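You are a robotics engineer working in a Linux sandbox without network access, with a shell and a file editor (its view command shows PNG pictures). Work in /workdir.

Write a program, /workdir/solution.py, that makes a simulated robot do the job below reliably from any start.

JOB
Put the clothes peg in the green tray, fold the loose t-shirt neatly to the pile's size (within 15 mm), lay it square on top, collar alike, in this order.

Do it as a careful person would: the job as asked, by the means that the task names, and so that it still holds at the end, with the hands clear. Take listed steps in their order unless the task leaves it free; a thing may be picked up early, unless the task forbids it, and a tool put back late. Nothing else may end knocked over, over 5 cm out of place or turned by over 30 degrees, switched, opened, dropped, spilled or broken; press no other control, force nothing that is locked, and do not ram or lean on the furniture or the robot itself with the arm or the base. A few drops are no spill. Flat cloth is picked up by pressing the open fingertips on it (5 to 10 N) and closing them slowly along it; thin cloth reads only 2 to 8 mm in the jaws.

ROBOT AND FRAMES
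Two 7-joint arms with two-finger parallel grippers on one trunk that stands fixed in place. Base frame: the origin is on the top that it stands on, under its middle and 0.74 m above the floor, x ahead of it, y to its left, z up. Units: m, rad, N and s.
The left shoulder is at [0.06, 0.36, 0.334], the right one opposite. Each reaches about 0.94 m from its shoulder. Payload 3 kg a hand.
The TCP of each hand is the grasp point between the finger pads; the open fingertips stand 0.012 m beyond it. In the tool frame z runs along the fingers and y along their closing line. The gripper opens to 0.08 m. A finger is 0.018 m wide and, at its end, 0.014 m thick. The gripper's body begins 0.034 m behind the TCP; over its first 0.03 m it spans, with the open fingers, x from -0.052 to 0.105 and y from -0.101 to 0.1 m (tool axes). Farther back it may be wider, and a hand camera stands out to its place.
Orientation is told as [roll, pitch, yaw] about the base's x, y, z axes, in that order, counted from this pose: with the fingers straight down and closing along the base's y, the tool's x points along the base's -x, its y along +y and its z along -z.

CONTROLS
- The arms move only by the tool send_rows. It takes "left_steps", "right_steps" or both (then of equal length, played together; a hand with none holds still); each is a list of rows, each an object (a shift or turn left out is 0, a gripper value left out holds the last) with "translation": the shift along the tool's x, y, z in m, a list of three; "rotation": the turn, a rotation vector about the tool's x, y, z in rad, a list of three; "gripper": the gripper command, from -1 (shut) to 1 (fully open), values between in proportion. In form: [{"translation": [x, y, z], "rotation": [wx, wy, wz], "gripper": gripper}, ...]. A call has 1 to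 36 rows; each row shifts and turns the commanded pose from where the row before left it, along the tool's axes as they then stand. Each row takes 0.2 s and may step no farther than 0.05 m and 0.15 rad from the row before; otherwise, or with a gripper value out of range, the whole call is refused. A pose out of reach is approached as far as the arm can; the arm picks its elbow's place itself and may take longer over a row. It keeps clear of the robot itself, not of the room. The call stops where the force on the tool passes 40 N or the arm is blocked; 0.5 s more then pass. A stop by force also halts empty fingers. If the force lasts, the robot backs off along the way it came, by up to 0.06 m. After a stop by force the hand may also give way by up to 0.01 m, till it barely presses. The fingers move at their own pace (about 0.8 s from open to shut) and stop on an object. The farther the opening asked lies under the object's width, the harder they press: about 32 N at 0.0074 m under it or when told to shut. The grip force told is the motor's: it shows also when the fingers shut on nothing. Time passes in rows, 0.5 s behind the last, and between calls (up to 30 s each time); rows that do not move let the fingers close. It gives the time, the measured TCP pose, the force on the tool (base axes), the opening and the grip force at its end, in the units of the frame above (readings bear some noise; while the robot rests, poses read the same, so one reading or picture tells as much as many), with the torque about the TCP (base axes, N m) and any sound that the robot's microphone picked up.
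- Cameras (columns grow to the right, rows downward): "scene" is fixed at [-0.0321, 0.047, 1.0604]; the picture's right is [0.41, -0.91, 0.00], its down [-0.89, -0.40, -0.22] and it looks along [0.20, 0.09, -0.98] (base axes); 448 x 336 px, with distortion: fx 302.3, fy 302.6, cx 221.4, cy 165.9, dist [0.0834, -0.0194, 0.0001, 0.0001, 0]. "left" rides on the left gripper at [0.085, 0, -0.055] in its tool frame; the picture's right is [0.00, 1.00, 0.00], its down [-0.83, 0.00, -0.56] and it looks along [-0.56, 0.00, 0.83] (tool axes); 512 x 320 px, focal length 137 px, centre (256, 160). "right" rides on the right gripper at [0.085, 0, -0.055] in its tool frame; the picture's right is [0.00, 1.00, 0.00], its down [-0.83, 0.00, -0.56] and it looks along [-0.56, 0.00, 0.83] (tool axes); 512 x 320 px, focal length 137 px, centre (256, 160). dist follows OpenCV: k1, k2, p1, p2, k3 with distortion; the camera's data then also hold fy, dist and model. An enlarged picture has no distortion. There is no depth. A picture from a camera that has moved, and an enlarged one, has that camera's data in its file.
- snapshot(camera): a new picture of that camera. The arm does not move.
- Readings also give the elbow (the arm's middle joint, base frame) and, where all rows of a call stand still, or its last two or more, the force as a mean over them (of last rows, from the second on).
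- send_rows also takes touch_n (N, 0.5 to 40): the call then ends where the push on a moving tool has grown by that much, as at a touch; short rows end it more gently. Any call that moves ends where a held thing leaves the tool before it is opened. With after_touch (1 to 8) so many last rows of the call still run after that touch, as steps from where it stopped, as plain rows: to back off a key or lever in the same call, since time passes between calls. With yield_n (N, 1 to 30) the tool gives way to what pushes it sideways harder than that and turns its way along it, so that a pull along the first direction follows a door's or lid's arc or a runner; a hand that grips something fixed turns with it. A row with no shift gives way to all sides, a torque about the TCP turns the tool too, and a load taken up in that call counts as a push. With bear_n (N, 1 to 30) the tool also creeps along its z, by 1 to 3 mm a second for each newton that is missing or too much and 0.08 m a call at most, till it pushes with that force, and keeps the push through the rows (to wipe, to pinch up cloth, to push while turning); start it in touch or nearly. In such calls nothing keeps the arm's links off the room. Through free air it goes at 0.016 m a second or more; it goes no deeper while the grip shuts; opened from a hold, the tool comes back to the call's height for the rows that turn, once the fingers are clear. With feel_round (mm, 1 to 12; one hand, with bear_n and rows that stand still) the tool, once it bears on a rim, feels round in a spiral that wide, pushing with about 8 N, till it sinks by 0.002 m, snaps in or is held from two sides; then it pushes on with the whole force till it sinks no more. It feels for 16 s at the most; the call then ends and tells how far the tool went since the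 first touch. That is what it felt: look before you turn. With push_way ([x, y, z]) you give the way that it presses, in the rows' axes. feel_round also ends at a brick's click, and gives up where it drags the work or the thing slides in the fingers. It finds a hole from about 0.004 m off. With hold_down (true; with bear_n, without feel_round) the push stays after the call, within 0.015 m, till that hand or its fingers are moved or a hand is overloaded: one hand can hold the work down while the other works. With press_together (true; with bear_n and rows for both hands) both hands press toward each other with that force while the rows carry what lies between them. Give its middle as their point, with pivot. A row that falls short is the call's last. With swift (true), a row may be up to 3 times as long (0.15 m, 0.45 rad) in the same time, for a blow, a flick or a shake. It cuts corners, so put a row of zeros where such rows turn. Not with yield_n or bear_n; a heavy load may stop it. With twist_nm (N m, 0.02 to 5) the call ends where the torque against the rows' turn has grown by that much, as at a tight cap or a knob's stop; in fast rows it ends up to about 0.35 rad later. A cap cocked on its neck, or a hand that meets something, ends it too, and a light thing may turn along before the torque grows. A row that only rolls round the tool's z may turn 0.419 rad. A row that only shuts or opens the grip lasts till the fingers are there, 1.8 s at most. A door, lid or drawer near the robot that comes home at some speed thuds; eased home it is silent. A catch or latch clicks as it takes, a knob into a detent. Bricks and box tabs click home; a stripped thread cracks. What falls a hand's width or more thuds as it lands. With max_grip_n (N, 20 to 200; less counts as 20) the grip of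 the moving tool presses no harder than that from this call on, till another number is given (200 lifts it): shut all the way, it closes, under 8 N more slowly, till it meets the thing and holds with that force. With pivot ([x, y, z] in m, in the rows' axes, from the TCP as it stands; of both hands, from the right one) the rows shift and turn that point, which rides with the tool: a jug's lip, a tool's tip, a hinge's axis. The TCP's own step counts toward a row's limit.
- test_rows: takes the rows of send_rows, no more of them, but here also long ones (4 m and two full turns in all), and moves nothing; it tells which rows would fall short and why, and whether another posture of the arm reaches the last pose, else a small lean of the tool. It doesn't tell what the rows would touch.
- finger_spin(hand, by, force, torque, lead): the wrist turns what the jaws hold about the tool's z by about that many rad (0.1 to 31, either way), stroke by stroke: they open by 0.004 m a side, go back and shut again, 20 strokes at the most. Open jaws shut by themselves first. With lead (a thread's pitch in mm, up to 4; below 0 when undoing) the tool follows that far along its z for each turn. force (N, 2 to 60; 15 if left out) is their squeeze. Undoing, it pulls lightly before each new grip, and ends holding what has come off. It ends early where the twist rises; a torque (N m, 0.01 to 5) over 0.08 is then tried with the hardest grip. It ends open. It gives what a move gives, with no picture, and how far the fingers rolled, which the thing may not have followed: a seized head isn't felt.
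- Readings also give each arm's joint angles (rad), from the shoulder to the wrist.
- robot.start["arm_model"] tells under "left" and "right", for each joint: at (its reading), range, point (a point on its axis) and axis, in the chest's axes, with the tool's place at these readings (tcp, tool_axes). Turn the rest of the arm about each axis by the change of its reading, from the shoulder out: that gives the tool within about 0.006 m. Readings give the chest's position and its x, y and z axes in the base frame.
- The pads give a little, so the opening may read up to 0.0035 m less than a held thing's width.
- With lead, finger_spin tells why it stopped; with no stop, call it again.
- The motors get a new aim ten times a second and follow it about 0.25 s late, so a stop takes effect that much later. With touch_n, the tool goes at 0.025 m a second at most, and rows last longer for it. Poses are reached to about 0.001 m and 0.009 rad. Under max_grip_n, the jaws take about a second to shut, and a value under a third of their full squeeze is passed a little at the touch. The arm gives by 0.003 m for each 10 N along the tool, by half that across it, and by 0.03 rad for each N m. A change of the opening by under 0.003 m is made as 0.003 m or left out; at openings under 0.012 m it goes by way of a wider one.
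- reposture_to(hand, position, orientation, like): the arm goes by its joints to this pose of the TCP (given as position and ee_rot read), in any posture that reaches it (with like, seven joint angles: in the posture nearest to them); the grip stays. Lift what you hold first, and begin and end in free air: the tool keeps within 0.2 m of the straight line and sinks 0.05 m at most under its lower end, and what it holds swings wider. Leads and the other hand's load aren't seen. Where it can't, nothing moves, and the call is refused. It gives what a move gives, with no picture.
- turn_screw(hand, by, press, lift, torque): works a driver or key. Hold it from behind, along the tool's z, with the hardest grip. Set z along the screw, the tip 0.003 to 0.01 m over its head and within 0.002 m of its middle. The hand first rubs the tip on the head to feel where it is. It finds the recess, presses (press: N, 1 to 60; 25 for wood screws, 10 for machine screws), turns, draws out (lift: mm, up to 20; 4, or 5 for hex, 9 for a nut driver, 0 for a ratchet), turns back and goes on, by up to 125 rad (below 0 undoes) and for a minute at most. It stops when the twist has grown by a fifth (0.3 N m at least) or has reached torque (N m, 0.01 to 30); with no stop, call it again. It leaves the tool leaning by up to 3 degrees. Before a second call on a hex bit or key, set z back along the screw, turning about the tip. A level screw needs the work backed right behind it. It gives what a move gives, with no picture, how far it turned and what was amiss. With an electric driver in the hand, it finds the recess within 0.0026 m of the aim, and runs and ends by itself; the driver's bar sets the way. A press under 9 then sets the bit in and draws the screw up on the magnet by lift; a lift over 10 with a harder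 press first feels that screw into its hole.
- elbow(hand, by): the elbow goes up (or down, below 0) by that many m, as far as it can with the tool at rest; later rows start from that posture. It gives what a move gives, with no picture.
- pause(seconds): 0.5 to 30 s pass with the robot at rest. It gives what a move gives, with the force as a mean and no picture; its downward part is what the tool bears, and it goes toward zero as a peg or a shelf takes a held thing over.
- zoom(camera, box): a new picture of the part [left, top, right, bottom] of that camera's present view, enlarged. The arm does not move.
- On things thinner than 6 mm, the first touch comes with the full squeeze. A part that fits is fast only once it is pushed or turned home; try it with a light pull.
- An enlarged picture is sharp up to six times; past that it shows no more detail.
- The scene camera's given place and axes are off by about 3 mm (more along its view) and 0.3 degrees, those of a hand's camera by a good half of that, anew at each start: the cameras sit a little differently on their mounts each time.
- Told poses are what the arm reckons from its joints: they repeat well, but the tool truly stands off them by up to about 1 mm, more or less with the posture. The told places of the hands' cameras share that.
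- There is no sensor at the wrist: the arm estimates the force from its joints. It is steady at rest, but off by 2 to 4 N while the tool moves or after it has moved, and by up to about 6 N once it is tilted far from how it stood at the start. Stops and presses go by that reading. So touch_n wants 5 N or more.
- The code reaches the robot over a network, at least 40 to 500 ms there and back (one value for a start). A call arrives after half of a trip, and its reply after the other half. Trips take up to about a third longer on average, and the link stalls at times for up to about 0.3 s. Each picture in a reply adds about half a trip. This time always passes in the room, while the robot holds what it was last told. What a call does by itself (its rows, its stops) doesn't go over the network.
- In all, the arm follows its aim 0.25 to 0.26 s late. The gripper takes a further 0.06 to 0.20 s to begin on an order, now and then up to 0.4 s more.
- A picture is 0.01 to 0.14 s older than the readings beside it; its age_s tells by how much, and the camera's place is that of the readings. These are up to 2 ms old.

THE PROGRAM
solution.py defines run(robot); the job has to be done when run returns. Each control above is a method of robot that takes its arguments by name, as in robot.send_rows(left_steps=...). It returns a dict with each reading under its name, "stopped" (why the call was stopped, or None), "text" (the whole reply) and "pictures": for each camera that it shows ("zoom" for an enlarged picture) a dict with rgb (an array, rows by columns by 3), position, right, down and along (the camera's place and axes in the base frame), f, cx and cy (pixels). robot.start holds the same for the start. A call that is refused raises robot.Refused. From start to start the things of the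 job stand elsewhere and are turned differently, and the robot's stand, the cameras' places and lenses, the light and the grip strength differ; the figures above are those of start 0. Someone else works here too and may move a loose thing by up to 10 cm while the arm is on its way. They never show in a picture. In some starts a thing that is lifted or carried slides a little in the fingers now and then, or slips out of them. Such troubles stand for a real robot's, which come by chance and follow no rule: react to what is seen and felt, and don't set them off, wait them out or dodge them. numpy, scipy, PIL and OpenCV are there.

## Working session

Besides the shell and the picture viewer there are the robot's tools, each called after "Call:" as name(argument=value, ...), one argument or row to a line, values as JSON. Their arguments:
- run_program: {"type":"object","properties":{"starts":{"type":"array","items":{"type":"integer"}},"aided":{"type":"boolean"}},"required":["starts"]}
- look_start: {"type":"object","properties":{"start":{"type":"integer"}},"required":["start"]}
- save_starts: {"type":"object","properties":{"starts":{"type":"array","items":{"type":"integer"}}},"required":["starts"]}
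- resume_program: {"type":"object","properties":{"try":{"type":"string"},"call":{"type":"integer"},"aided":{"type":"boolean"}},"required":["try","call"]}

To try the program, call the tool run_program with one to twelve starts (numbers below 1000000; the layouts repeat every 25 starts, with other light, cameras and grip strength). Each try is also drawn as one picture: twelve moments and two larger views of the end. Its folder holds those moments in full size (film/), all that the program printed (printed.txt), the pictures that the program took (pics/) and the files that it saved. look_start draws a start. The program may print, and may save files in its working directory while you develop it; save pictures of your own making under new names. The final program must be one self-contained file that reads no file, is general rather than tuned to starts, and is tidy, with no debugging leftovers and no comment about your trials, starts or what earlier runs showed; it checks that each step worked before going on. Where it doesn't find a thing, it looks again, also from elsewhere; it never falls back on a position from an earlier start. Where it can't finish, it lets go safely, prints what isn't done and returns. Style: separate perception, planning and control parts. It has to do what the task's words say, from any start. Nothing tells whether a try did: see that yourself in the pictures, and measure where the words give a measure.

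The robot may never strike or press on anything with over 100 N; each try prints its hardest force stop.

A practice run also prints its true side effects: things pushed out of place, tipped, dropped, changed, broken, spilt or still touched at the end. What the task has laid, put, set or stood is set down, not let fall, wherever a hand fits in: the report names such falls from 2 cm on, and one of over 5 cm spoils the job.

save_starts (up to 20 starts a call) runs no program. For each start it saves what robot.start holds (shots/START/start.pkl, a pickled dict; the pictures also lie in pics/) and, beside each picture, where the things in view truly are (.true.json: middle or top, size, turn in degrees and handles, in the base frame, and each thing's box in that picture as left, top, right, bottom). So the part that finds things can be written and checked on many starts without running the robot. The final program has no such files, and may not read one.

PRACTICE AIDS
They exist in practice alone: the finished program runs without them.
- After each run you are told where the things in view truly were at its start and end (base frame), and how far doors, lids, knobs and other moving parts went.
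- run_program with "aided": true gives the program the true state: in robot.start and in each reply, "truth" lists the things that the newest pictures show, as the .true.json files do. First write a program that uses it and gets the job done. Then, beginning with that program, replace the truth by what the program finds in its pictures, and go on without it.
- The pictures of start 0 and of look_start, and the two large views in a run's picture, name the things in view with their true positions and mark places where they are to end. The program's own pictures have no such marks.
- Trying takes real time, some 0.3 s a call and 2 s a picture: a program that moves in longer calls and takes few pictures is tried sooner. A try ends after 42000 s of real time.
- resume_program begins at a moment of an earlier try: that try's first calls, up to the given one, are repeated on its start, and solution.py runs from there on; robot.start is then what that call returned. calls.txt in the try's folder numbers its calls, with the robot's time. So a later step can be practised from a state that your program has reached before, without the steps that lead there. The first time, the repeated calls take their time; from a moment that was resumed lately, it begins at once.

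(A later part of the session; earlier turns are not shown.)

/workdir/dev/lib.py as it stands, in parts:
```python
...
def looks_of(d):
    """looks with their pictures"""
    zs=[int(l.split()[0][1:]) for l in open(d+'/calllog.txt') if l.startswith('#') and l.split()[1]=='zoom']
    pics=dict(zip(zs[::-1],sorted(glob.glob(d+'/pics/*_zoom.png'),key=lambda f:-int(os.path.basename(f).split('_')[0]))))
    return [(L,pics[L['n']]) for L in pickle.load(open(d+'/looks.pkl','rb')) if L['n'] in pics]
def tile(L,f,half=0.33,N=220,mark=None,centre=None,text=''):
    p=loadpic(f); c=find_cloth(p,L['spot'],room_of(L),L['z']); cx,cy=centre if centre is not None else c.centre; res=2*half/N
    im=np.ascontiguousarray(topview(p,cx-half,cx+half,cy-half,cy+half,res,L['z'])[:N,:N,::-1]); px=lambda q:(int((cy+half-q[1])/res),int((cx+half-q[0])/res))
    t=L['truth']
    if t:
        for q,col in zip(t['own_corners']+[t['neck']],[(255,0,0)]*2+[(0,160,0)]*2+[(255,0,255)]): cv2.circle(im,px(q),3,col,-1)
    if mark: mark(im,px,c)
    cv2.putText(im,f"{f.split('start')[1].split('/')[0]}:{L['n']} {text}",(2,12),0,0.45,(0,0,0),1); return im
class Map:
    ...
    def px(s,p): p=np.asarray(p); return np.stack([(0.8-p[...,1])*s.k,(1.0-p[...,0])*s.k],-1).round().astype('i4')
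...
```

```bash
cd /workdir; cat src/40_arm.py
```

```text
# ================================================================ planning: arms

HAND_BALLS = np.array([(0.0, 0.0, -0.075, 0.055), (0.0, 0.065, -0.07, 0.042), (0.0, -0.065, -0.07, 0.042),
                       (0.08, 0.0, -0.065, 0.032), (0.0, 0.0, -0.14, 0.055), (0.0, 0.0, -0.22, 0.06),
                       (0.0, 0.0, -0.01, 0.025)])
# Balls along the links: the joint they belong to, how far back along the link, how far inward along its axis, radius.
LINK_BALLS = np.array([(1, 0.0, 0.07, 0.06), (1, 0.0, -0.07, 0.06), (1, -0.12, 0.0, 0.058), (1, -0.23, 0.0, 0.058),
                       (3, 0.0, 0.056, 0.058), (3, 0.0, -0.056, 0.058), (5, 0.29, 0.0, 0.06), (5, 0.2, 0.04, 0.052),
                       (5, 0.1, 0.085, 0.042), (5, 0.0, 0.075, 0.055), (5, 0.0, 0.0, 0.055)])
BALL_RADII, LINKS = np.r_[LINK_BALLS[:, 3], HAND_BALLS[:, 3]], len(LINK_BALLS)
# How far each ball has to keep from the other arm's.
BALL_BERTHS = BALL_RADII + np.r_[0.018, 0.018, [0.006] * 5, 0.011, [0.006] * 10]
HAND_UNDERSIDE = np.array([(0.02, 0.1, -0.036), (-0.02, 0.1, -0.036), (0.02, -0.1, -0.036), (-0.02, -0.1, -0.036),
                           (-0.052, 0.0, -0.036), (0.105, 0.02, -0.038), (0.105, -0.02, -0.038)])
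POST_FOOT, POST_RADIUS, POST_LEAN, BASE_RADIUS = np.array([0.0, 0.0]), 0.045, 0.23, 0.085
COMFORT = 0.03

PINCHING = (0.0, 0.5, 0.2)
SETTING_DOWN = (0.25, 0.5, 0.35)
LOW = (0.45, 0.7, 0.5)
LEANING = (0.35, 0.7, 0.4)
ALOFT = (0.8, 0.9, 0.7)
RIGID = (0.0, 0.0, 0.0)


class Arm:
    """Kinematics of one arm, for many postures at once, and the least-motion rule by which it follows rows."""

    def __init__(self, hand, model, chest):
        self.sense = -1 if hand == "left" else 1
        self.shoulder = SHOULDER[hand]
        self.zero = np.array(model["at"])
        self.limits = np.array(model["range"])
        self.points = np.array(model["point"]) + chest
        self.axes = unit(model["axis"])
        self.skew = np.cross(np.eye(3), self.axes[:, None])
        self.tcp = np.array(model["tcp"]) + chest
        self.tool = np.array(model["tool_axes"]).T

    def forward(self, joints):
        """Points on the joints' axes, these axes, the hand's place and the tool's axes."""
        change = (joints - self.zero)[..., None, None]
        steps = np.eye(3) + np.sin(change) * self.skew + (1 - np.cos(change)) * (self.skew @ self.skew)
        turn, shift, points, axes = np.eye(3), np.zeros(joints.shape[:-1] + (3,)), [], []
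        for i in range(7):
            points.append(turn @ self.points[i] + shift)
            turn = turn @ steps[..., i, :, :]
            axes.append(turn @ self.axes[i])
            shift = points[i] - turn @ self.points[i]
        tool = turn @ self.tool
        return np.stack(points, -2), np.stack(axes, -2), turn @ self.tcp + shift + lean_shift(tool), tool

    def follow(self, joints, position, goal_axes, rounds=2):
        for _ in range(rounds):
            points, axes, tcp, tool = self.forward(joints)
            jacobian = np.concatenate([np.cross(axes, tcp[..., None, :] - points), axes], -1)
            error = np.concatenate([position - tcp, np.cross(tool, goal_axes, axis=-2).sum(-1) / 2], -1)
            step = np.linalg.solve(jacobian.swapaxes(-1, -2) @ jacobian + 1e-4 * np.eye(6), error[..., None])
            step = (jacobian @ step)[..., 0]
            joints = joints + step / np.maximum(np.abs(step).max(-1, keepdims=True) / 0.4, 1)
        return joints

    def posture(self, poses):
        """Joint angles for these poses with the elbow up."""
        bearing = heading(poses[..., :2] - self.shoulder)
        joints = np.zeros(poses.shape[:-1] + (7,)) + [0, 0, 0, 2.1, 0, 1.04, 0]
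        joints[..., 0], joints[..., 6] = self.sense * bearing, self.sense * (bearing - poses[..., 5])
        return self.follow(joints, poses[..., :3], tool_axes(poses[..., 3:]), rounds=7)

    def easy_posture(self, path):
        """The same for the poses of a path, with the wrist wound the better way."""
        short = heading(path[..., :2] - self.shoulder) + 0.78 * self.sense - path[..., 5]
        winding = np.round(short.mean(-1) / (2 * math.pi))
        return self.posture(path + np.multiply.outer(winding, [[0, 0, 0, 0, 0, 2 * math.pi]]))

    def pose_at(self, joints):
        _, _, tcp, tool = self.forward(joints)
        angles = Rotation.from_matrix(tool @ FINGERS_DOWN).as_euler("xyz")
        return np.r_[tcp, angles[:2], self.yaw_of(joints, angles[2])]

    def yaw_of(self, joints, yaw):
        """The yaw counted through as the wrist's joints have turned."""
        rough = self.sense * (joints[0] + joints[2] - joints[6] - joints[4] * math.cos(joints[5]))
        return rough + wrap(yaw - rough)

    def shape(self, joints):
        """Centres of the balls that stand in for links and hand, points under the hand's body, and the TCP."""
        points, axes, tcp, tool = self.forward(joints)
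        joint, back, inward = LINK_BALLS[:, 0].astype(int), LINK_BALLS[:, 1:2], LINK_BALLS[:, 2:3]
        links = points[..., joint, :] + self.sense * (inward * axes[..., joint, :] - back * axes[..., np.minimum(joint + 1, 4), :])
        on_tool = lambda local: (tcp - lean_shift(tool))[..., None, :] + local @ tool.swapaxes(-1, -2)
        return np.concatenate([links, on_tool(HAND_BALLS[:, :3])], -2), on_tool(HAND_UNDERSIDE), tcp


def tip_rise(pitch):
    """How much higher a leaning hand has to be for its fingertips to stand as low as an upright one's."""
    return 0.009 * np.abs(np.sin(pitch))


def cut(waypoints, counts):
    """Divides each leg of waypoints (..., n, 6) into that many equal steps; the first waypoint stays."""
    at = np.r_[0, np.concatenate([i + np.arange(1, n + 1) / n for i, n in enumerate(counts)] or [[]])]
    weights = np.maximum(1 - np.abs(at[:, None] - np.arange(waypoints.shape[-2])), 0)
    return weights @ waypoints


def steps_needed(paths, step, turn):
    legs = np.abs(np.diff(np.stack(list(paths)), axis=1))
    need = np.maximum(np.linalg.norm(legs[..., :3], axis=-1) / step, np.linalg.norm(legs[..., 3:], axis=-1) / turn)
    return np.maximum(np.ceil(need.max(0) - 0.01), 1).astype(int)


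def likely_lean(hand, paths):
    """A first guess at the roll and pitch by which a hand reaches far out or close in, and avoids the other one."""
    path = paths[hand]
    out = path[:, :2] - SHOULDER[hand]
    lean = unit(out) * np.interp(dist(out, 0), (0.18, 0.33, 0.74, 0.9), (-0.55, 0, 0, 0.75))[:, None]
    if len(paths) == 2:
        across = paths[OTHER[hand]][:, :2] - path[:, :2]
        lean += unit(across) * np.interp(dist(across, 0), (0.1, 0.22), (0.3, 0))[:, None]
    ahead = direction(path[:, 5])
    return np.stack([(lean * left_of(ahead)).sum(-1), -(lean * ahead).sum(-1)], -1)


def is_barred(failed, hand, joints, goal):
    """Whether a swing has failed before with the other arm where it is: once from here, or twice from elsewhere."""
    alike = lambda a, b: np.abs(a - b).max() < 0.1
    return sum(1 + alike(then[hand], joints[hand]) for mover, then, aim in failed
               if mover == hand and alike(aim, goal) and alike(then[OTHER[hand]], joints[OTHER[hand]])) >= 2


class ArmPlanner:
    """Chooses how the hands lean and turn along given paths so that the arms stay clear of everything."""

    def __init__(self, arms, room):
        self.arms, self.room = arms, room
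        self.random = np.random.default_rng(0)

    def room_spare(self, hand, joints, balls, underside):
        """Room to spare (m) between one arm and the things around it, one figure per kind of thing."""
        limits, flat, z = self.arms[hand].limits, balls[..., :2], balls[..., 2]
        column = lambda centre, top: np.hypot(dist(flat, centre), np.maximum(z - top, 0)) - BALL_RADII
        before_limit = np.minimum(joints - limits[:, 0], limits[:, 1] - joints) - 0.055
        spare = [self.room.wall_gap(flat) - BALL_RADII - 0.028,
                 column(POST_FOOT, 0.1) - 0.034,
                 np.hypot(flat[..., 0] + POST_LEAN * (z - 0.11), flat[..., 1]) - BALL_RADII - 0.036,
                 column(SHOULDER[OTHER[hand]], 0.3) - BASE_RADIUS - 0.018,
                 column(SHOULDER[hand], 0.34)[..., LINKS - 2:] - BASE_RADIUS - 0.022,
                 z[..., :LINKS] - BALL_RADII[:LINKS] - 0.05,
                 2 * (underside[..., 2] - 0.018),
                 np.minimum(0.2 * before_limit, 0.6 * before_limit)]
        for thing in self.room.things():
            spare.append(np.maximum(thing.gap(underside[..., :2]) - 0.02, 4 * (underside[..., 2] - thing.height - 0.004)))
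            if thing.height > 0.08:
                spare.append(np.hypot(np.maximum(thing.gap(flat), 0), np.maximum(z - thing.height, 0)) - BALL_RADII - 0.02)
        return np.stack([s.min(-1) for s in spare], -1)

    def spare(self, joints, goals=None):
        """Room to spare for postures of both arms; a TCP short of its goal counts as lack of room."""
        balls, parts = {}, []
        for hand in joints:
            balls[hand], underside, tcp = self.arms[hand].shape(joints[hand])
            if goals is None or hand in goals:
                parts.append(self.room_spare(hand, joints[hand], balls[hand], underside))
            if goals and hand in goals:
                short = dist(tcp, goals[hand])[..., None]
                parts.append(np.maximum(2 * COMFORT - 15 * short, 0.008 - 2 * short))
        if len(balls) == 2:
            a, b = balls.values()
            squares = (a * a).sum(-1)[..., None] + (b * b).sum(-1)[..., None, :] - 2 * a @ b.swapaxes(-1, -2)
            gaps = np.sqrt(np.maximum(squares, 0)) - BALL_BERTHS[:, None] - BALL_BERTHS
            parts.append(gaps.min((-1, -2))[..., None])
        shape = np.broadcast_shapes(*[p.shape[:-1] for p in parts])
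        return np.concatenate([np.broadcast_to(p, shape + p.shape[-1:]) for p in parts], -1)

    def rehearse(self, joints, tracks):
        """Room to spare along tracks (tries, steps, 6). An arm without joints starts with its elbow up."""
        trails = {hand: q for hand, q in joints.items() if hand not in tracks}
        for hand, track in tracks.items():
            arm, axes, trail = self.arms[hand], tool_axes(track[..., 3:]), []
            q = np.tile(joints[hand], (len(track), 1)) if hand in joints else arm.posture(track[:, 0])
            for i in range(track.shape[1]):
                q = arm.follow(q, track[:, i, :3], axes[:, i])
                trail.append(q)
            trails[hand] = np.stack(trail, 1)
        return self.spare(trails, {hand: track[..., :3] for hand, track in tracks.items()})

    def route(self, joints, paths, slack, twist=0.0, either_way=True):
        """Bends the waypoints' angles within slack, and turns each hand by up to twist over its whole path.

        With either_way, a hand without joints may also be half a turn round.
        Returns the waypoints and the least room to spare along them."""
        paths = {hand: np.array(path, float) for hand, path in paths.items()}
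        slack, counts = np.array([*slack, (0, 0, twist)], float), steps_needed(paths.values(), 0.07, 0.35)
        options = []
        for hand, path in paths.items():
            turned = path[:, 5] - heading(path[:, :2] - SHOULDER[hand])
            middle = round((0.78 * self.arms[hand].sense - turned.mean()) / math.pi - 0.5)
            options.append([0] if hand in joints else [m for m in (middle, middle + 1) if either_way or m % 2 == 0])
        turns = np.repeat(list(itertools.product(*options)), 2, axis=0)
        bends, weights = np.zeros(turns.shape + slack.shape), np.r_[np.ones(len(slack) - 1), 0.4 * len(slack)][:, None]
        for i, hand in enumerate(paths):
            guess = (likely_lean(hand, paths) - paths[hand][:, 3:5]) / np.maximum(slack[:-1, :2], 1e-3) * (slack[:-1, :2] > 0)
            bends[::2, i, :-1, :2] = np.clip(guess, -1, 1) * (1 - 2 * (turns[::2, i, None, None] % 2))
        for generation in itertools.count():
            tries = {hand: np.tile(path, (len(turns), 1, 1)) for hand, path in paths.items()}
            for i, hand in enumerate(paths):
                tries[hand][..., 3:5] *= 1 - 2 * (turns[:, i, None, None] % 2)
                tries[hand][..., 3:] += bends[:, i, :-1] * slack[:-1] + bends[:, i, -1:] * slack[-1]
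                tries[hand][..., 5] += math.pi * turns[:, i, None]
            spare = self.rehearse(joints, {hand: cut(t, counts) for hand, t in tries.items()})
            lack = np.maximum(1 - spare / COMFORT, 0) ** 2 + 4 * np.maximum(0.2 - spare / COMFORT, 0) ** 2
            cost = lack.max(1).sum(-1) + lack.mean(1).sum(-1) + 0.6 * (weights * bends ** 2).sum((1, 3)).mean(-1)
            order = np.argsort(cost)[:12]
            least = float(spare[order[0]].min())
            hopeless = least < -0.1 + 0.004 * generation and generation >= 4
            if cost[order[0]] < 0.15 or not slack.any() or hopeless or generation >= (8 if least > 0.008 else 18):
                return {hand: t[order[0]] for hand, t in tries.items()}, least
            parents = order[(self.random.random((72, len(paths))) ** 2 * len(order)).astype(int)]
            columns = np.arange(len(paths))
            noise = self.random.normal(size=(72, len(paths)) + slack.shape)
            noise[:, :, :-1] = ndimage.gaussian_filter1d(noise[:, :, :-1], 0.8, axis=2) + 0.5 * self.random.normal(
                size=noise[:, :, :1].shape)
            spread = 0.7 * 0.86 ** generation * self.random.random((72, len(paths), 1, 3))
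            turns = np.concatenate([turns[order], turns[parents, columns]])
            bends = np.concatenate([bends[order], np.clip(0.97 * bends[parents, columns] + spread * noise, -1, 1)])

    def spare_for(self, moves, part=slice(None)):
        """The room that the best of some two-handed moves leaves over a part of its waypoints."""
        best = -1.0
        for move in moves:
            paths, slack = move.in_full()
            if best < 0.008:
                best = max(best, self.route({}, {hand: path[part] for hand, path in paths.items()}, slack[part], move.twist)[1])
        return best

    def choose(self, moves, staying=None, enough=0.008, most=12):
        """The first of the moves that has enough room, or else the one with most.

        Returns it with its waypoints and the postures of the arms that have no part in it."""
        best = (-0.006, None)
        for move in itertools.islice(moves, most):
            paths, slack = move.in_full()
            idle = staying or {OTHER[hand]: self.park(OTHER[hand], path[1, :2], self.arms[hand].easy_posture(path))
                               for hand, path in paths.items() if OTHER[hand] not in paths}
            route, spare = self.route(idle, paths, slack, move.twist, move.either_way)
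            if spare > best[0]:
                best = (spare, (move, route, idle))
            if spare > enough:
                break
        if best[1] is None:
            raise NoRoom("there is no room for the arms to make a move")
        return best[1]

    def standing_spare(self, paths):
        """Room to spare for one arm or both at each waypoint of paths."""
        return self.spare({hand: self.arms[hand].easy_posture(path) for hand, path in paths.items()},
                          {hand: path[..., :3] for hand, path in paths.items()}).min(-1)

    def swing_spare(self, joints, hand, goal):
        """Least room to spare while one arm goes to a posture by its joints.

        Returns that to the things around, leaving out tight ends, and that to the other arm."""
        trail = np.linspace(joints[hand], goal, 21)
        tcp = self.arms[hand].forward(trail)[2]
        spare = self.spare({**joints, hand: trail}, {hand: tcp})
        around = spare[:, :-1] - np.minimum(spare[[0, -1], :-1].min(0) - 0.004, 0)
        sag = tcp[:, 2].min() - min(tcp[0, 2], tcp[-1, 2], 0.13) + 0.04
        return min(around.min(), sag), spare[:, -1].min()

    def park(self, hand, spot, busy):
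        """A posture that keeps the arm clear of the room and of the other arm's busy postures, and away from a spot."""
        arm = self.arms[hand]
        poses = np.array([pose(arm.shoulder + reach * direction(bearing), z, bearing)
                          for bearing in -arm.sense * np.linspace(-1.2, 2.2, 18)
                          for reach, z in ((0.42, 0.3), (0.52, 0.3), (0.33, 0.36), (0.36, 0.6))])
        postures = arm.posture(poses)
        spare = self.spare({hand: postures[:, None], OTHER[hand]: busy[None]}, {hand: poses[:, None, :3]}).min(1)
        outwards = -arm.sense * wrap(poses[:, 5] - heading(spot - arm.shoulder))
        return postures[np.argmax(60 * np.minimum(spare.min(-1), 0.02) + 15 * np.minimum(spare[:, -1], 0.1)
                                  - np.abs(outwards - 1.45) - poses[:, 2])]

    def viewpoint(self, spot, height, hands, staying):
        """A hand and a posture in which its camera looks down on a spot, from as near that height as can be."""
        options = np.array(list(itertools.product(np.linspace(-1.5, 1.5, 7), (0.0, 0.06, 0.12), (0.0, 0.06, 0.12, 0.2, -0.06))))
        best = []
        for hand in hands:
            bearing = heading(spot - SHOULDER[hand])
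            poses = np.array([pose(spot + 0.04 * direction(bearing + turn) - back * direction(bearing), height - lower,
                                   bearing + turn, pitch=0.25) for turn, lower, back in options])
            postures = self.arms[hand].posture(poses)
            spare = self.spare({**staying, hand: postures}, {hand: poses[:, :3]}).min(-1)
            intrusion = np.maximum(0.27 - dist(poses[:, :2], SHOULDER[OTHER[hand]]), 0)
            cost = np.abs(options) @ [0.02, 1.5, 1.0] - 30 * np.minimum(spare, COMFORT) + 4 * intrusion
            best.append((cost.min(), hand, postures[cost.argmin()]))
        return min(best, key=lambda option: option[0])[1:]

    def way_out(self, joints, hand, start, height, wanted):
        """Waypoints on which a hand rises to a height and draws back till its arm has the room wanted."""
        shifts = np.vstack([(0, 0), *[reach * direction(np.arange(8) * math.pi / 4) for reach in (0.07, 0.15)]])
        first = raised(start, max(start[2], 0.08))
        paths = np.array([[start, first, pose(start[:2] + shift, height, start[5] + turn, lean * start[4], lean * start[3])]
                          for shift in shifts for lean in (1.0, 0.4) for turn in (0.0, 0.5, -0.5)])
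        spare = self.rehearse(joints, {hand: cut(paths, [1, 5])})
        on_way = (spare - np.minimum(spare[:, :1] - 0.004, 0)).min((1, 2))
        effort = np.abs(paths[:, 2] - raised(start, height)) @ [0.08, 0.08, 0, 0.005, 0.005, 0.008]
        return paths[np.argmax(2 * np.minimum(on_way, 0.004) + np.minimum(spare[:, -1].min(-1), wanted) - effort), 1:]

    def swing_path(self, hand, start, goal):
        """The waypoints that the hand passes when its arm goes from one posture to another by the joints."""
        return [self.arms[hand].pose_at(start + share * (goal - start)) for share in np.linspace(0.125, 1, 8)]

    def detours(self, hand, posture):
        """Postures higher than this one: over it, drawn in, or swung away from the other arm."""
        arm = self.arms[hand]
        at = arm.pose_at(posture)
        bearing, reach = heading(at[:2] - arm.shoulder), np.clip(dist(at[:2], arm.shoulder), 0.4, 0.6)
        poses = np.array([pose(arm.shoulder + out * direction(bearing - arm.sense * swing), z,
                               bearing - arm.sense * swing + 0.7 * (at[5] - bearing))
                          for swing in (0.0, 0.5, 1.0) for out, z in ((reach, 0.3), (0.33, 0.26))])
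        postures = arm.posture(poses)
        return list(postures[self.spare({hand: postures}, {hand: poses[:, :3]}).min(-1) > 0])

    def transit_stops(self, joints, goals):
        """The postures through which each arm may go: where it is, where it has to end, and ways round the other arm."""
        ends = {**joints, **goals}
        stops = {hand: [joints[hand], ends[hand]] for hand in HANDS}
        for hand in goals:
            stops[hand] += [detour for stop in stops[hand] for detour in self.detours(hand, stop)]
            stops[hand].append(self.park(hand, WORK_AREA.centre, np.linspace(*stops[OTHER[hand]][:2], 9)))
        return stops

    def transit(self, joints, goals, barred, least):
        """The best series of one-arm swings (hand, posture) to the goals, or None; an arm without a goal stays."""
        stops = self.transit_stops(joints, goals)
        postures = lambda state: {hand: stops[hand][i] for hand, i in zip(HANDS, state)}
        effort = lambda hand, i, j: (i != j) * (1 + 0.2 * np.abs(stops[hand][i] - stops[hand][j]).max())
        end = tuple(int(np.abs(stops[hand][1] - joints[hand]).max() > 0.03) for hand in HANDS)
        to_go = lambda state: sum(map(effort, HANDS, state, end))
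        tightest = min(self.spare(postures(state))[-1] for state in ((0, 0), end)) - 0.004
        queue, reached = [(to_go((0, 0)), (0, 0), (), True)], set()
        while queue:
            cost, state, moves, checked = heapq.heappop(queue)
            if state in reached:
                continue
            if not checked:
                hand, before, _ = moves[-1]
                around, apart = self.swing_spare(postures(before), hand, postures(state)[hand])
                if min(around, apart - min(tightest, 0)) >= least and not is_barred(
                        barred, hand, postures(before), postures(state)[hand]):
                    heapq.heappush(queue, (cost + 50 * max(min(tightest, COMFORT) - apart, 0), state, moves, True))
                continue
            if state == end:
                return [(hand, postures(after)[hand]) for hand, _, after in moves]
            reached.add(state)
            for side, hand in enumerate(HANDS):
                for i in range(len(stops[hand]) if hand in goals else 0):
                    after = (i, state[1]) if side == 0 else (state[0], i)
                    more = effort(hand, state[side], i) + to_go(after) - to_go(state)
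                    heapq.heappush(queue, (cost + more, after, moves + ((hand, state, after),), False))
        return None
```

```bash
cd /workdir/dev; export OMP_NUM_THREADS=1; cat lib.py | head -60; python -c "
import pickle,numpy as np
np.set_printoptions(precision=3,suppress=True)
L=pickle.load(open('../runs/067_start403/looks.pkl','rb'))
for l in L:
    if 190<l['n']<240: print(l['n'],{k:(v['centre'],round(v['angle'],2),v['size']) for k,v in l['boxes'].items()},[(v['centre'],v['size'],v['height']) for v in l['others']])
"; grep -n "route" ../runs/067_start403/calllog.txt | sed -n 1,5p; awk '/^#216/,/^#217/' ../runs/067_start403/calllog.txt | tail -8 | cut -c1-300
```

```text
import sys,time,glob,os; sys.path.insert(0,'/workdir/dev')
exec(''.join(open(f).read() for f in sorted(glob.glob('/workdir/src/[1-7]0_*.py'))))
from util import topview,loadpic,grid,pickle,json
from truthroom import truth_room
np.set_printoptions(precision=3,suppress=True,linewidth=200)
def true_room(n):
    r=truth_room(n); a=heading(r['along'])
    table=Box(r['along']*(r['s0']+r['s1'])/2+r['back']*(r['front_t']+r['back_t']+0.015)/2,a,(r['s1']-r['s0'],r['back_t']+0.015-r['front_t']))
    return Room(table,Box(r['pile']['centre'][:2],math.radians(r['pile']['yaw']+90),(0.229,0.189),0.042),Box(r['tray']['centre'][:2],math.radians(r['tray']['yaw']),(0.13,0.10),0.028),[Box(r['sign'],a,(0.21,0.117),0.134)])
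def load_arms(n):
    m=pickle.load(open(f'/workdir/shots/{n%25}/start.pkl','rb'))['arm_model']
    return {h:Arm(h,m[h],np.array([0,0,0.334])) for h in HANDS}
def room_of(L):
    b={k:Box(**v) for k,v in L['boxes'].items()}; room=Room(b['table'],b['pile_home'],b['tray'],[Box(**v) for v in L['others']]); room.pile=b['pile']; return room
def looks_of(d):
    """looks with their pictures"""
    zs=[int(l.split()[0][1:]) for l in open(d+'/calllog.txt') if l.startswith('#') and l.split()[1]=='zoom']
    pics=dict(zip(zs[::-1],sorted(glob.glob(d+'/pics/*_zoom.png'),key=lambda f:-int(os.path.basename(f).split('_')[0]))))
    return [(L,pics[L['n']]) for L in pickle.load(open(d+'/looks.pkl','rb')) if L['n'] in pics]
def tile(L,f,half=0.33,N=220,mark=None,centre=None,text=''):
    p=loadpic(f); c=find_cloth(p,L['spot'],room_of(L),L['z']); cx,cy=centre if centre is not None else c.centre; res=2*half/N
    im=np.ascontiguousarray(topview(p,cx-half,cx+half,cy-half,cy+half,res,L['z'])[:N,:N,::-1]); px=lambda q:(int((cy+half-q[1])/res),int((cx+half-q[0])/res))
    t=L['truth']
    if t:
        for q,col in zip(t['own_corners']+[t['neck']],[(255,0,0)]*2+[(0,160,0)]*2+[(255,0,255)]): cv2.circle(im,px(q),3,col,-1)
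    if mark: mark(im,px,c)
    cv2.putText(im,f"{f.split('start')[1].split('/')[0]}:{L['n']} {text}",(2,12),0,0.45,(0,0,0),1); return im
class Map:
    def __init__(s,room,text,k=280):
        s.k=k; s.im=np.full((int(1.15*k),int(1.6*k),3),120,'u1'); s.poly(room.table.corners(),(235,235,235),True)
        for b,c in [(room.pile_home,(0,120,255)),(room.tray,(0,160,0))]+[(o,(60,60,60)) for o in room.others]: s.poly(b.corners(),c)
        s.dot(room.pile_home.world([0.1,0]),0.01,(0,120,255))
        for p,r in [(POST_FOOT,POST_RADIUS)]+[(b,BASE_RADIUS) for b in SHOULDER.values()]: s.dot(p,r,(0,0,0))
        cv2.putText(s.im,text,(3,15),0,0.5,(0,0,255),1)
    def px(s,p): p=np.asarray(p); return np.stack([(0.8-p[...,1])*s.k,(1.0-p[...,0])*s.k],-1).round().astype('i4')
    def poly(s,p,c,fill=False): cv2.fillPoly(s.im,[s.px(p)],c) if fill else cv2.polylines(s.im,[s.px(p)],True,c,1)
    def dot(s,p,r,c): cv2.circle(s.im,tuple(map(int,s.px(p))),max(1,int(r*s.k)),c,-1)
    def shirt(s,f,c,E=None): E=SHIRT_EDGE[:8] if E is None else E; s.poly(f.world(np.r_[E,E[::-1]*[1,-1]]),c)
exec('def why'+open('/workdir/dev/hooks.py').read().split('def why')[1].split('def _r(')[0])
def parked_room(n):
    room=true_room(n); room.pile=parking_place(room,np.empty((0,2))); return room
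def tell(P,move,part=slice(None)):
    paths,slack=move.in_full(); r,sp=P.route({},{h:p[part] for h,p in paths.items()},slack[part],move.twist); return f'{sp:.3f} '+why(P,{},r)
199 {'table': (array([0.206, 0.221]), 0.79, array([1.449, 0.769])), 'pile': (array([0.618, 0.316]), 2.2, array([0.228, 0.188])), 'pile_home': (array([0.568, 0.268]), 2.21, array([0.228, 0.188])), 'tray': (array([0.332, 0.397]), 0.9, array([0.13, 0.1 ]))} [(array([0.286, 0.694]), array([0.198, 0.194]), 0.15), (array([-0.221, -0.004]), array([0.113, 0.103]), 0.15)]
216 {'table': (array([0.206, 0.221]), 0.79, array([1.449, 0.769])), 'pile': (array([0.618, 0.316]), 2.2, array([0.228, 0.188])), 'pile_home': (array([0.568, 0.268]), 2.21, array([0.228, 0.188])), 'tray': (array([0.332, 0.397]), 0.9, array([0.13, 0.1 ]))} [(array([0.286, 0.694]), array([0.198, 0.194]), 0.15), (array([-0.221, -0.004]), array([0.113, 0.103]), 0.15)]
228 {'table': (array([0.206, 0.221]), 0.79, array([1.449, 0.769])), 'pile': (array([0.618, 0.316]), 2.2, array([0.228, 0.188])), 'pile_home': (array([0.568, 0.268]), 2.21, array([0.228, 0.188])), 'tray': (array([0.332, 0.397]), 0.9, array([0.13, 0.1 ]))} [(array([0.286, 0.694]), array([0.198, 0.194]), 0.15), (array([-0.221, -0.004]), array([0.113, 0.103]), 0.15)]
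184:    route spare_for arms@1/8:0.000 r.pile@2/8:0.005
185:    route spare_for l.pile@2/8:0.003 arms@7/8:0.004
186:    route spare_for l.limit@1/8:-0.001 l.tray@2/8:0.004
187:    route spare_for arms@2/8:0.006
188:    route spare_for arms@1/8:0.000 r.pile@2/8:0.001
    route spare_for arms@6/9:-0.000 l.limit@1/9:0.007
    route spare_for l.limit@1/8:-0.034 l.under@2/8:0.003
    route spare_for arms@1/8:0.003 r.under@2/8:0.006
[216 51m] < rehearsed ((Box([ 0.215 -0.075],50,[0. 0.]),1),(Box([ 0.253 -0.062],55,[0. 0.]),1))
    route choose l.limit@1/13:0.003 l.pole@12/13:0.004
    route choose l.limit@1/13:0.005
[216 51m] choose [0.003, 0.005, 0.009] 3 {'left': ([0.366, 0.293], [0.097, 0.005]), 'right': ([0.175, 0.098], [0.314, -0.178])}
#217 reposture_to right cpu 111.1 real 23.0s t=476.4
```

View /workdir/runs/067_start403/pics/214_left.png

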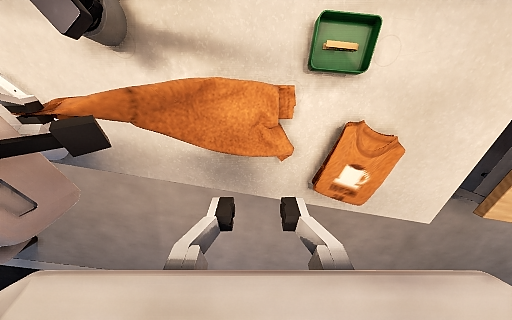

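```bash
cd /workdir/dev; export OMP_NUM_THREADS=1; cat > t1.py <<'E'
from lib import *
d='/workdir/runs/067_start403'
T=[]
for L,f in looks_of(d):
    if L['n'] in (216,228):
        print(f,L['truth'])
        def mark(im,px,c): cv2.circle(im,px((0.3557,0.3033)),3,(0,0,0),-1)
        T.append(tile(L,f,0.16,420,mark,(0.35,0.32)))
cv2.imwrite('/tmp/t.png',np.hstack(T))
E
python t1.py; awk '/^#220/,/^#221/' ../runs/067_start403/calllog.txt | cut -c1-600; cat ../runs/067_start403/printed.txt | tail -5;  sed -n 218,223p ../runs/067_start403/calls.txt | cut -c1-900
```

```text
/workdir/runs/067_start403/pics/252_zoom.png {'name': 'orange t-shirt', 'centre': [0.394, 0.066, 0.006], 'corners': [[0.304, -0.182, 0.009], [0.659, 0.135, 0.005], [0.362, 0.322, 0.011], [0.144, 0.1, 0.002]], 'top_z': 0.027, 'own_corners': [[0.362, 0.322, 0.011], [0.146, 0.104, 0.012], [0.301, -0.175, 0.011], [0.65, 0.142, 0.008]], 'lies_open': 0.74, 'neck': [0.4, 0.065, 0.012]}
/workdir/runs/067_start403/pics/265_zoom.png {'name': 'orange t-shirt', 'centre': [0.394, 0.066, 0.006], 'corners': [[0.304, -0.181, 0.009], [0.659, 0.135, 0.005], [0.362, 0.322, 0.011], [0.142, 0.1, 0.012]], 'top_z': 0.027, 'own_corners': [[0.362, 0.322, 0.011], [0.142, 0.1, 0.012], [0.301, -0.175, 0.011], [0.65, 0.142, 0.008]], 'lies_open': 0.74, 'neck': [0.4, 0.065, 0.012]}
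#220 send_rows 3 cpu 0.0 real 8.7s t=481.8
[220 51m] STOPPED send_rows stopped in row 3 (left hand): the force on the tool passed its limit at 85 N (the readings are from after the stop); the commanded pose is now the measured one
    left p=[0.3557, 0.3033, 0.0249] rot=[-0.014, 0.311, -2.561] F=[-3.2, 0.9, 11.0] w=0.0321 g=0.4 J=[-0.255, 0.271, 0.305, 2.777, -2.047, 0.304, -0.494]
    right p=[0.1746, 0.1131, 0.0171] rot=[0.0, 0.26, 0.225] F=[1.4, 2.1, 0.9] w=0.0321 g=0.0 J=[0.749, 0.581, 0.485, 2.309, -0.103, 0.461, 1.052]
    TEXT stopped in row 3 (left hand): the force on the tool passed its limit at 85 N (the readings are from after the stop); the commanded pose is now the measured one
[220 51m] ! lay_by_hem the fingers did not get down to the shirt
[220 51m] > set_down  [0.363 0.117]
#221 send_rows 1 cpu 0.0 real 16.6s t=483.5
218 478.8 s reposture_to
219 480.4 s send_rows
220 481.8 s send_rows
221 483.5 s send_rows
222 485.5 s send_rows
223 486.7 s send_rows
```

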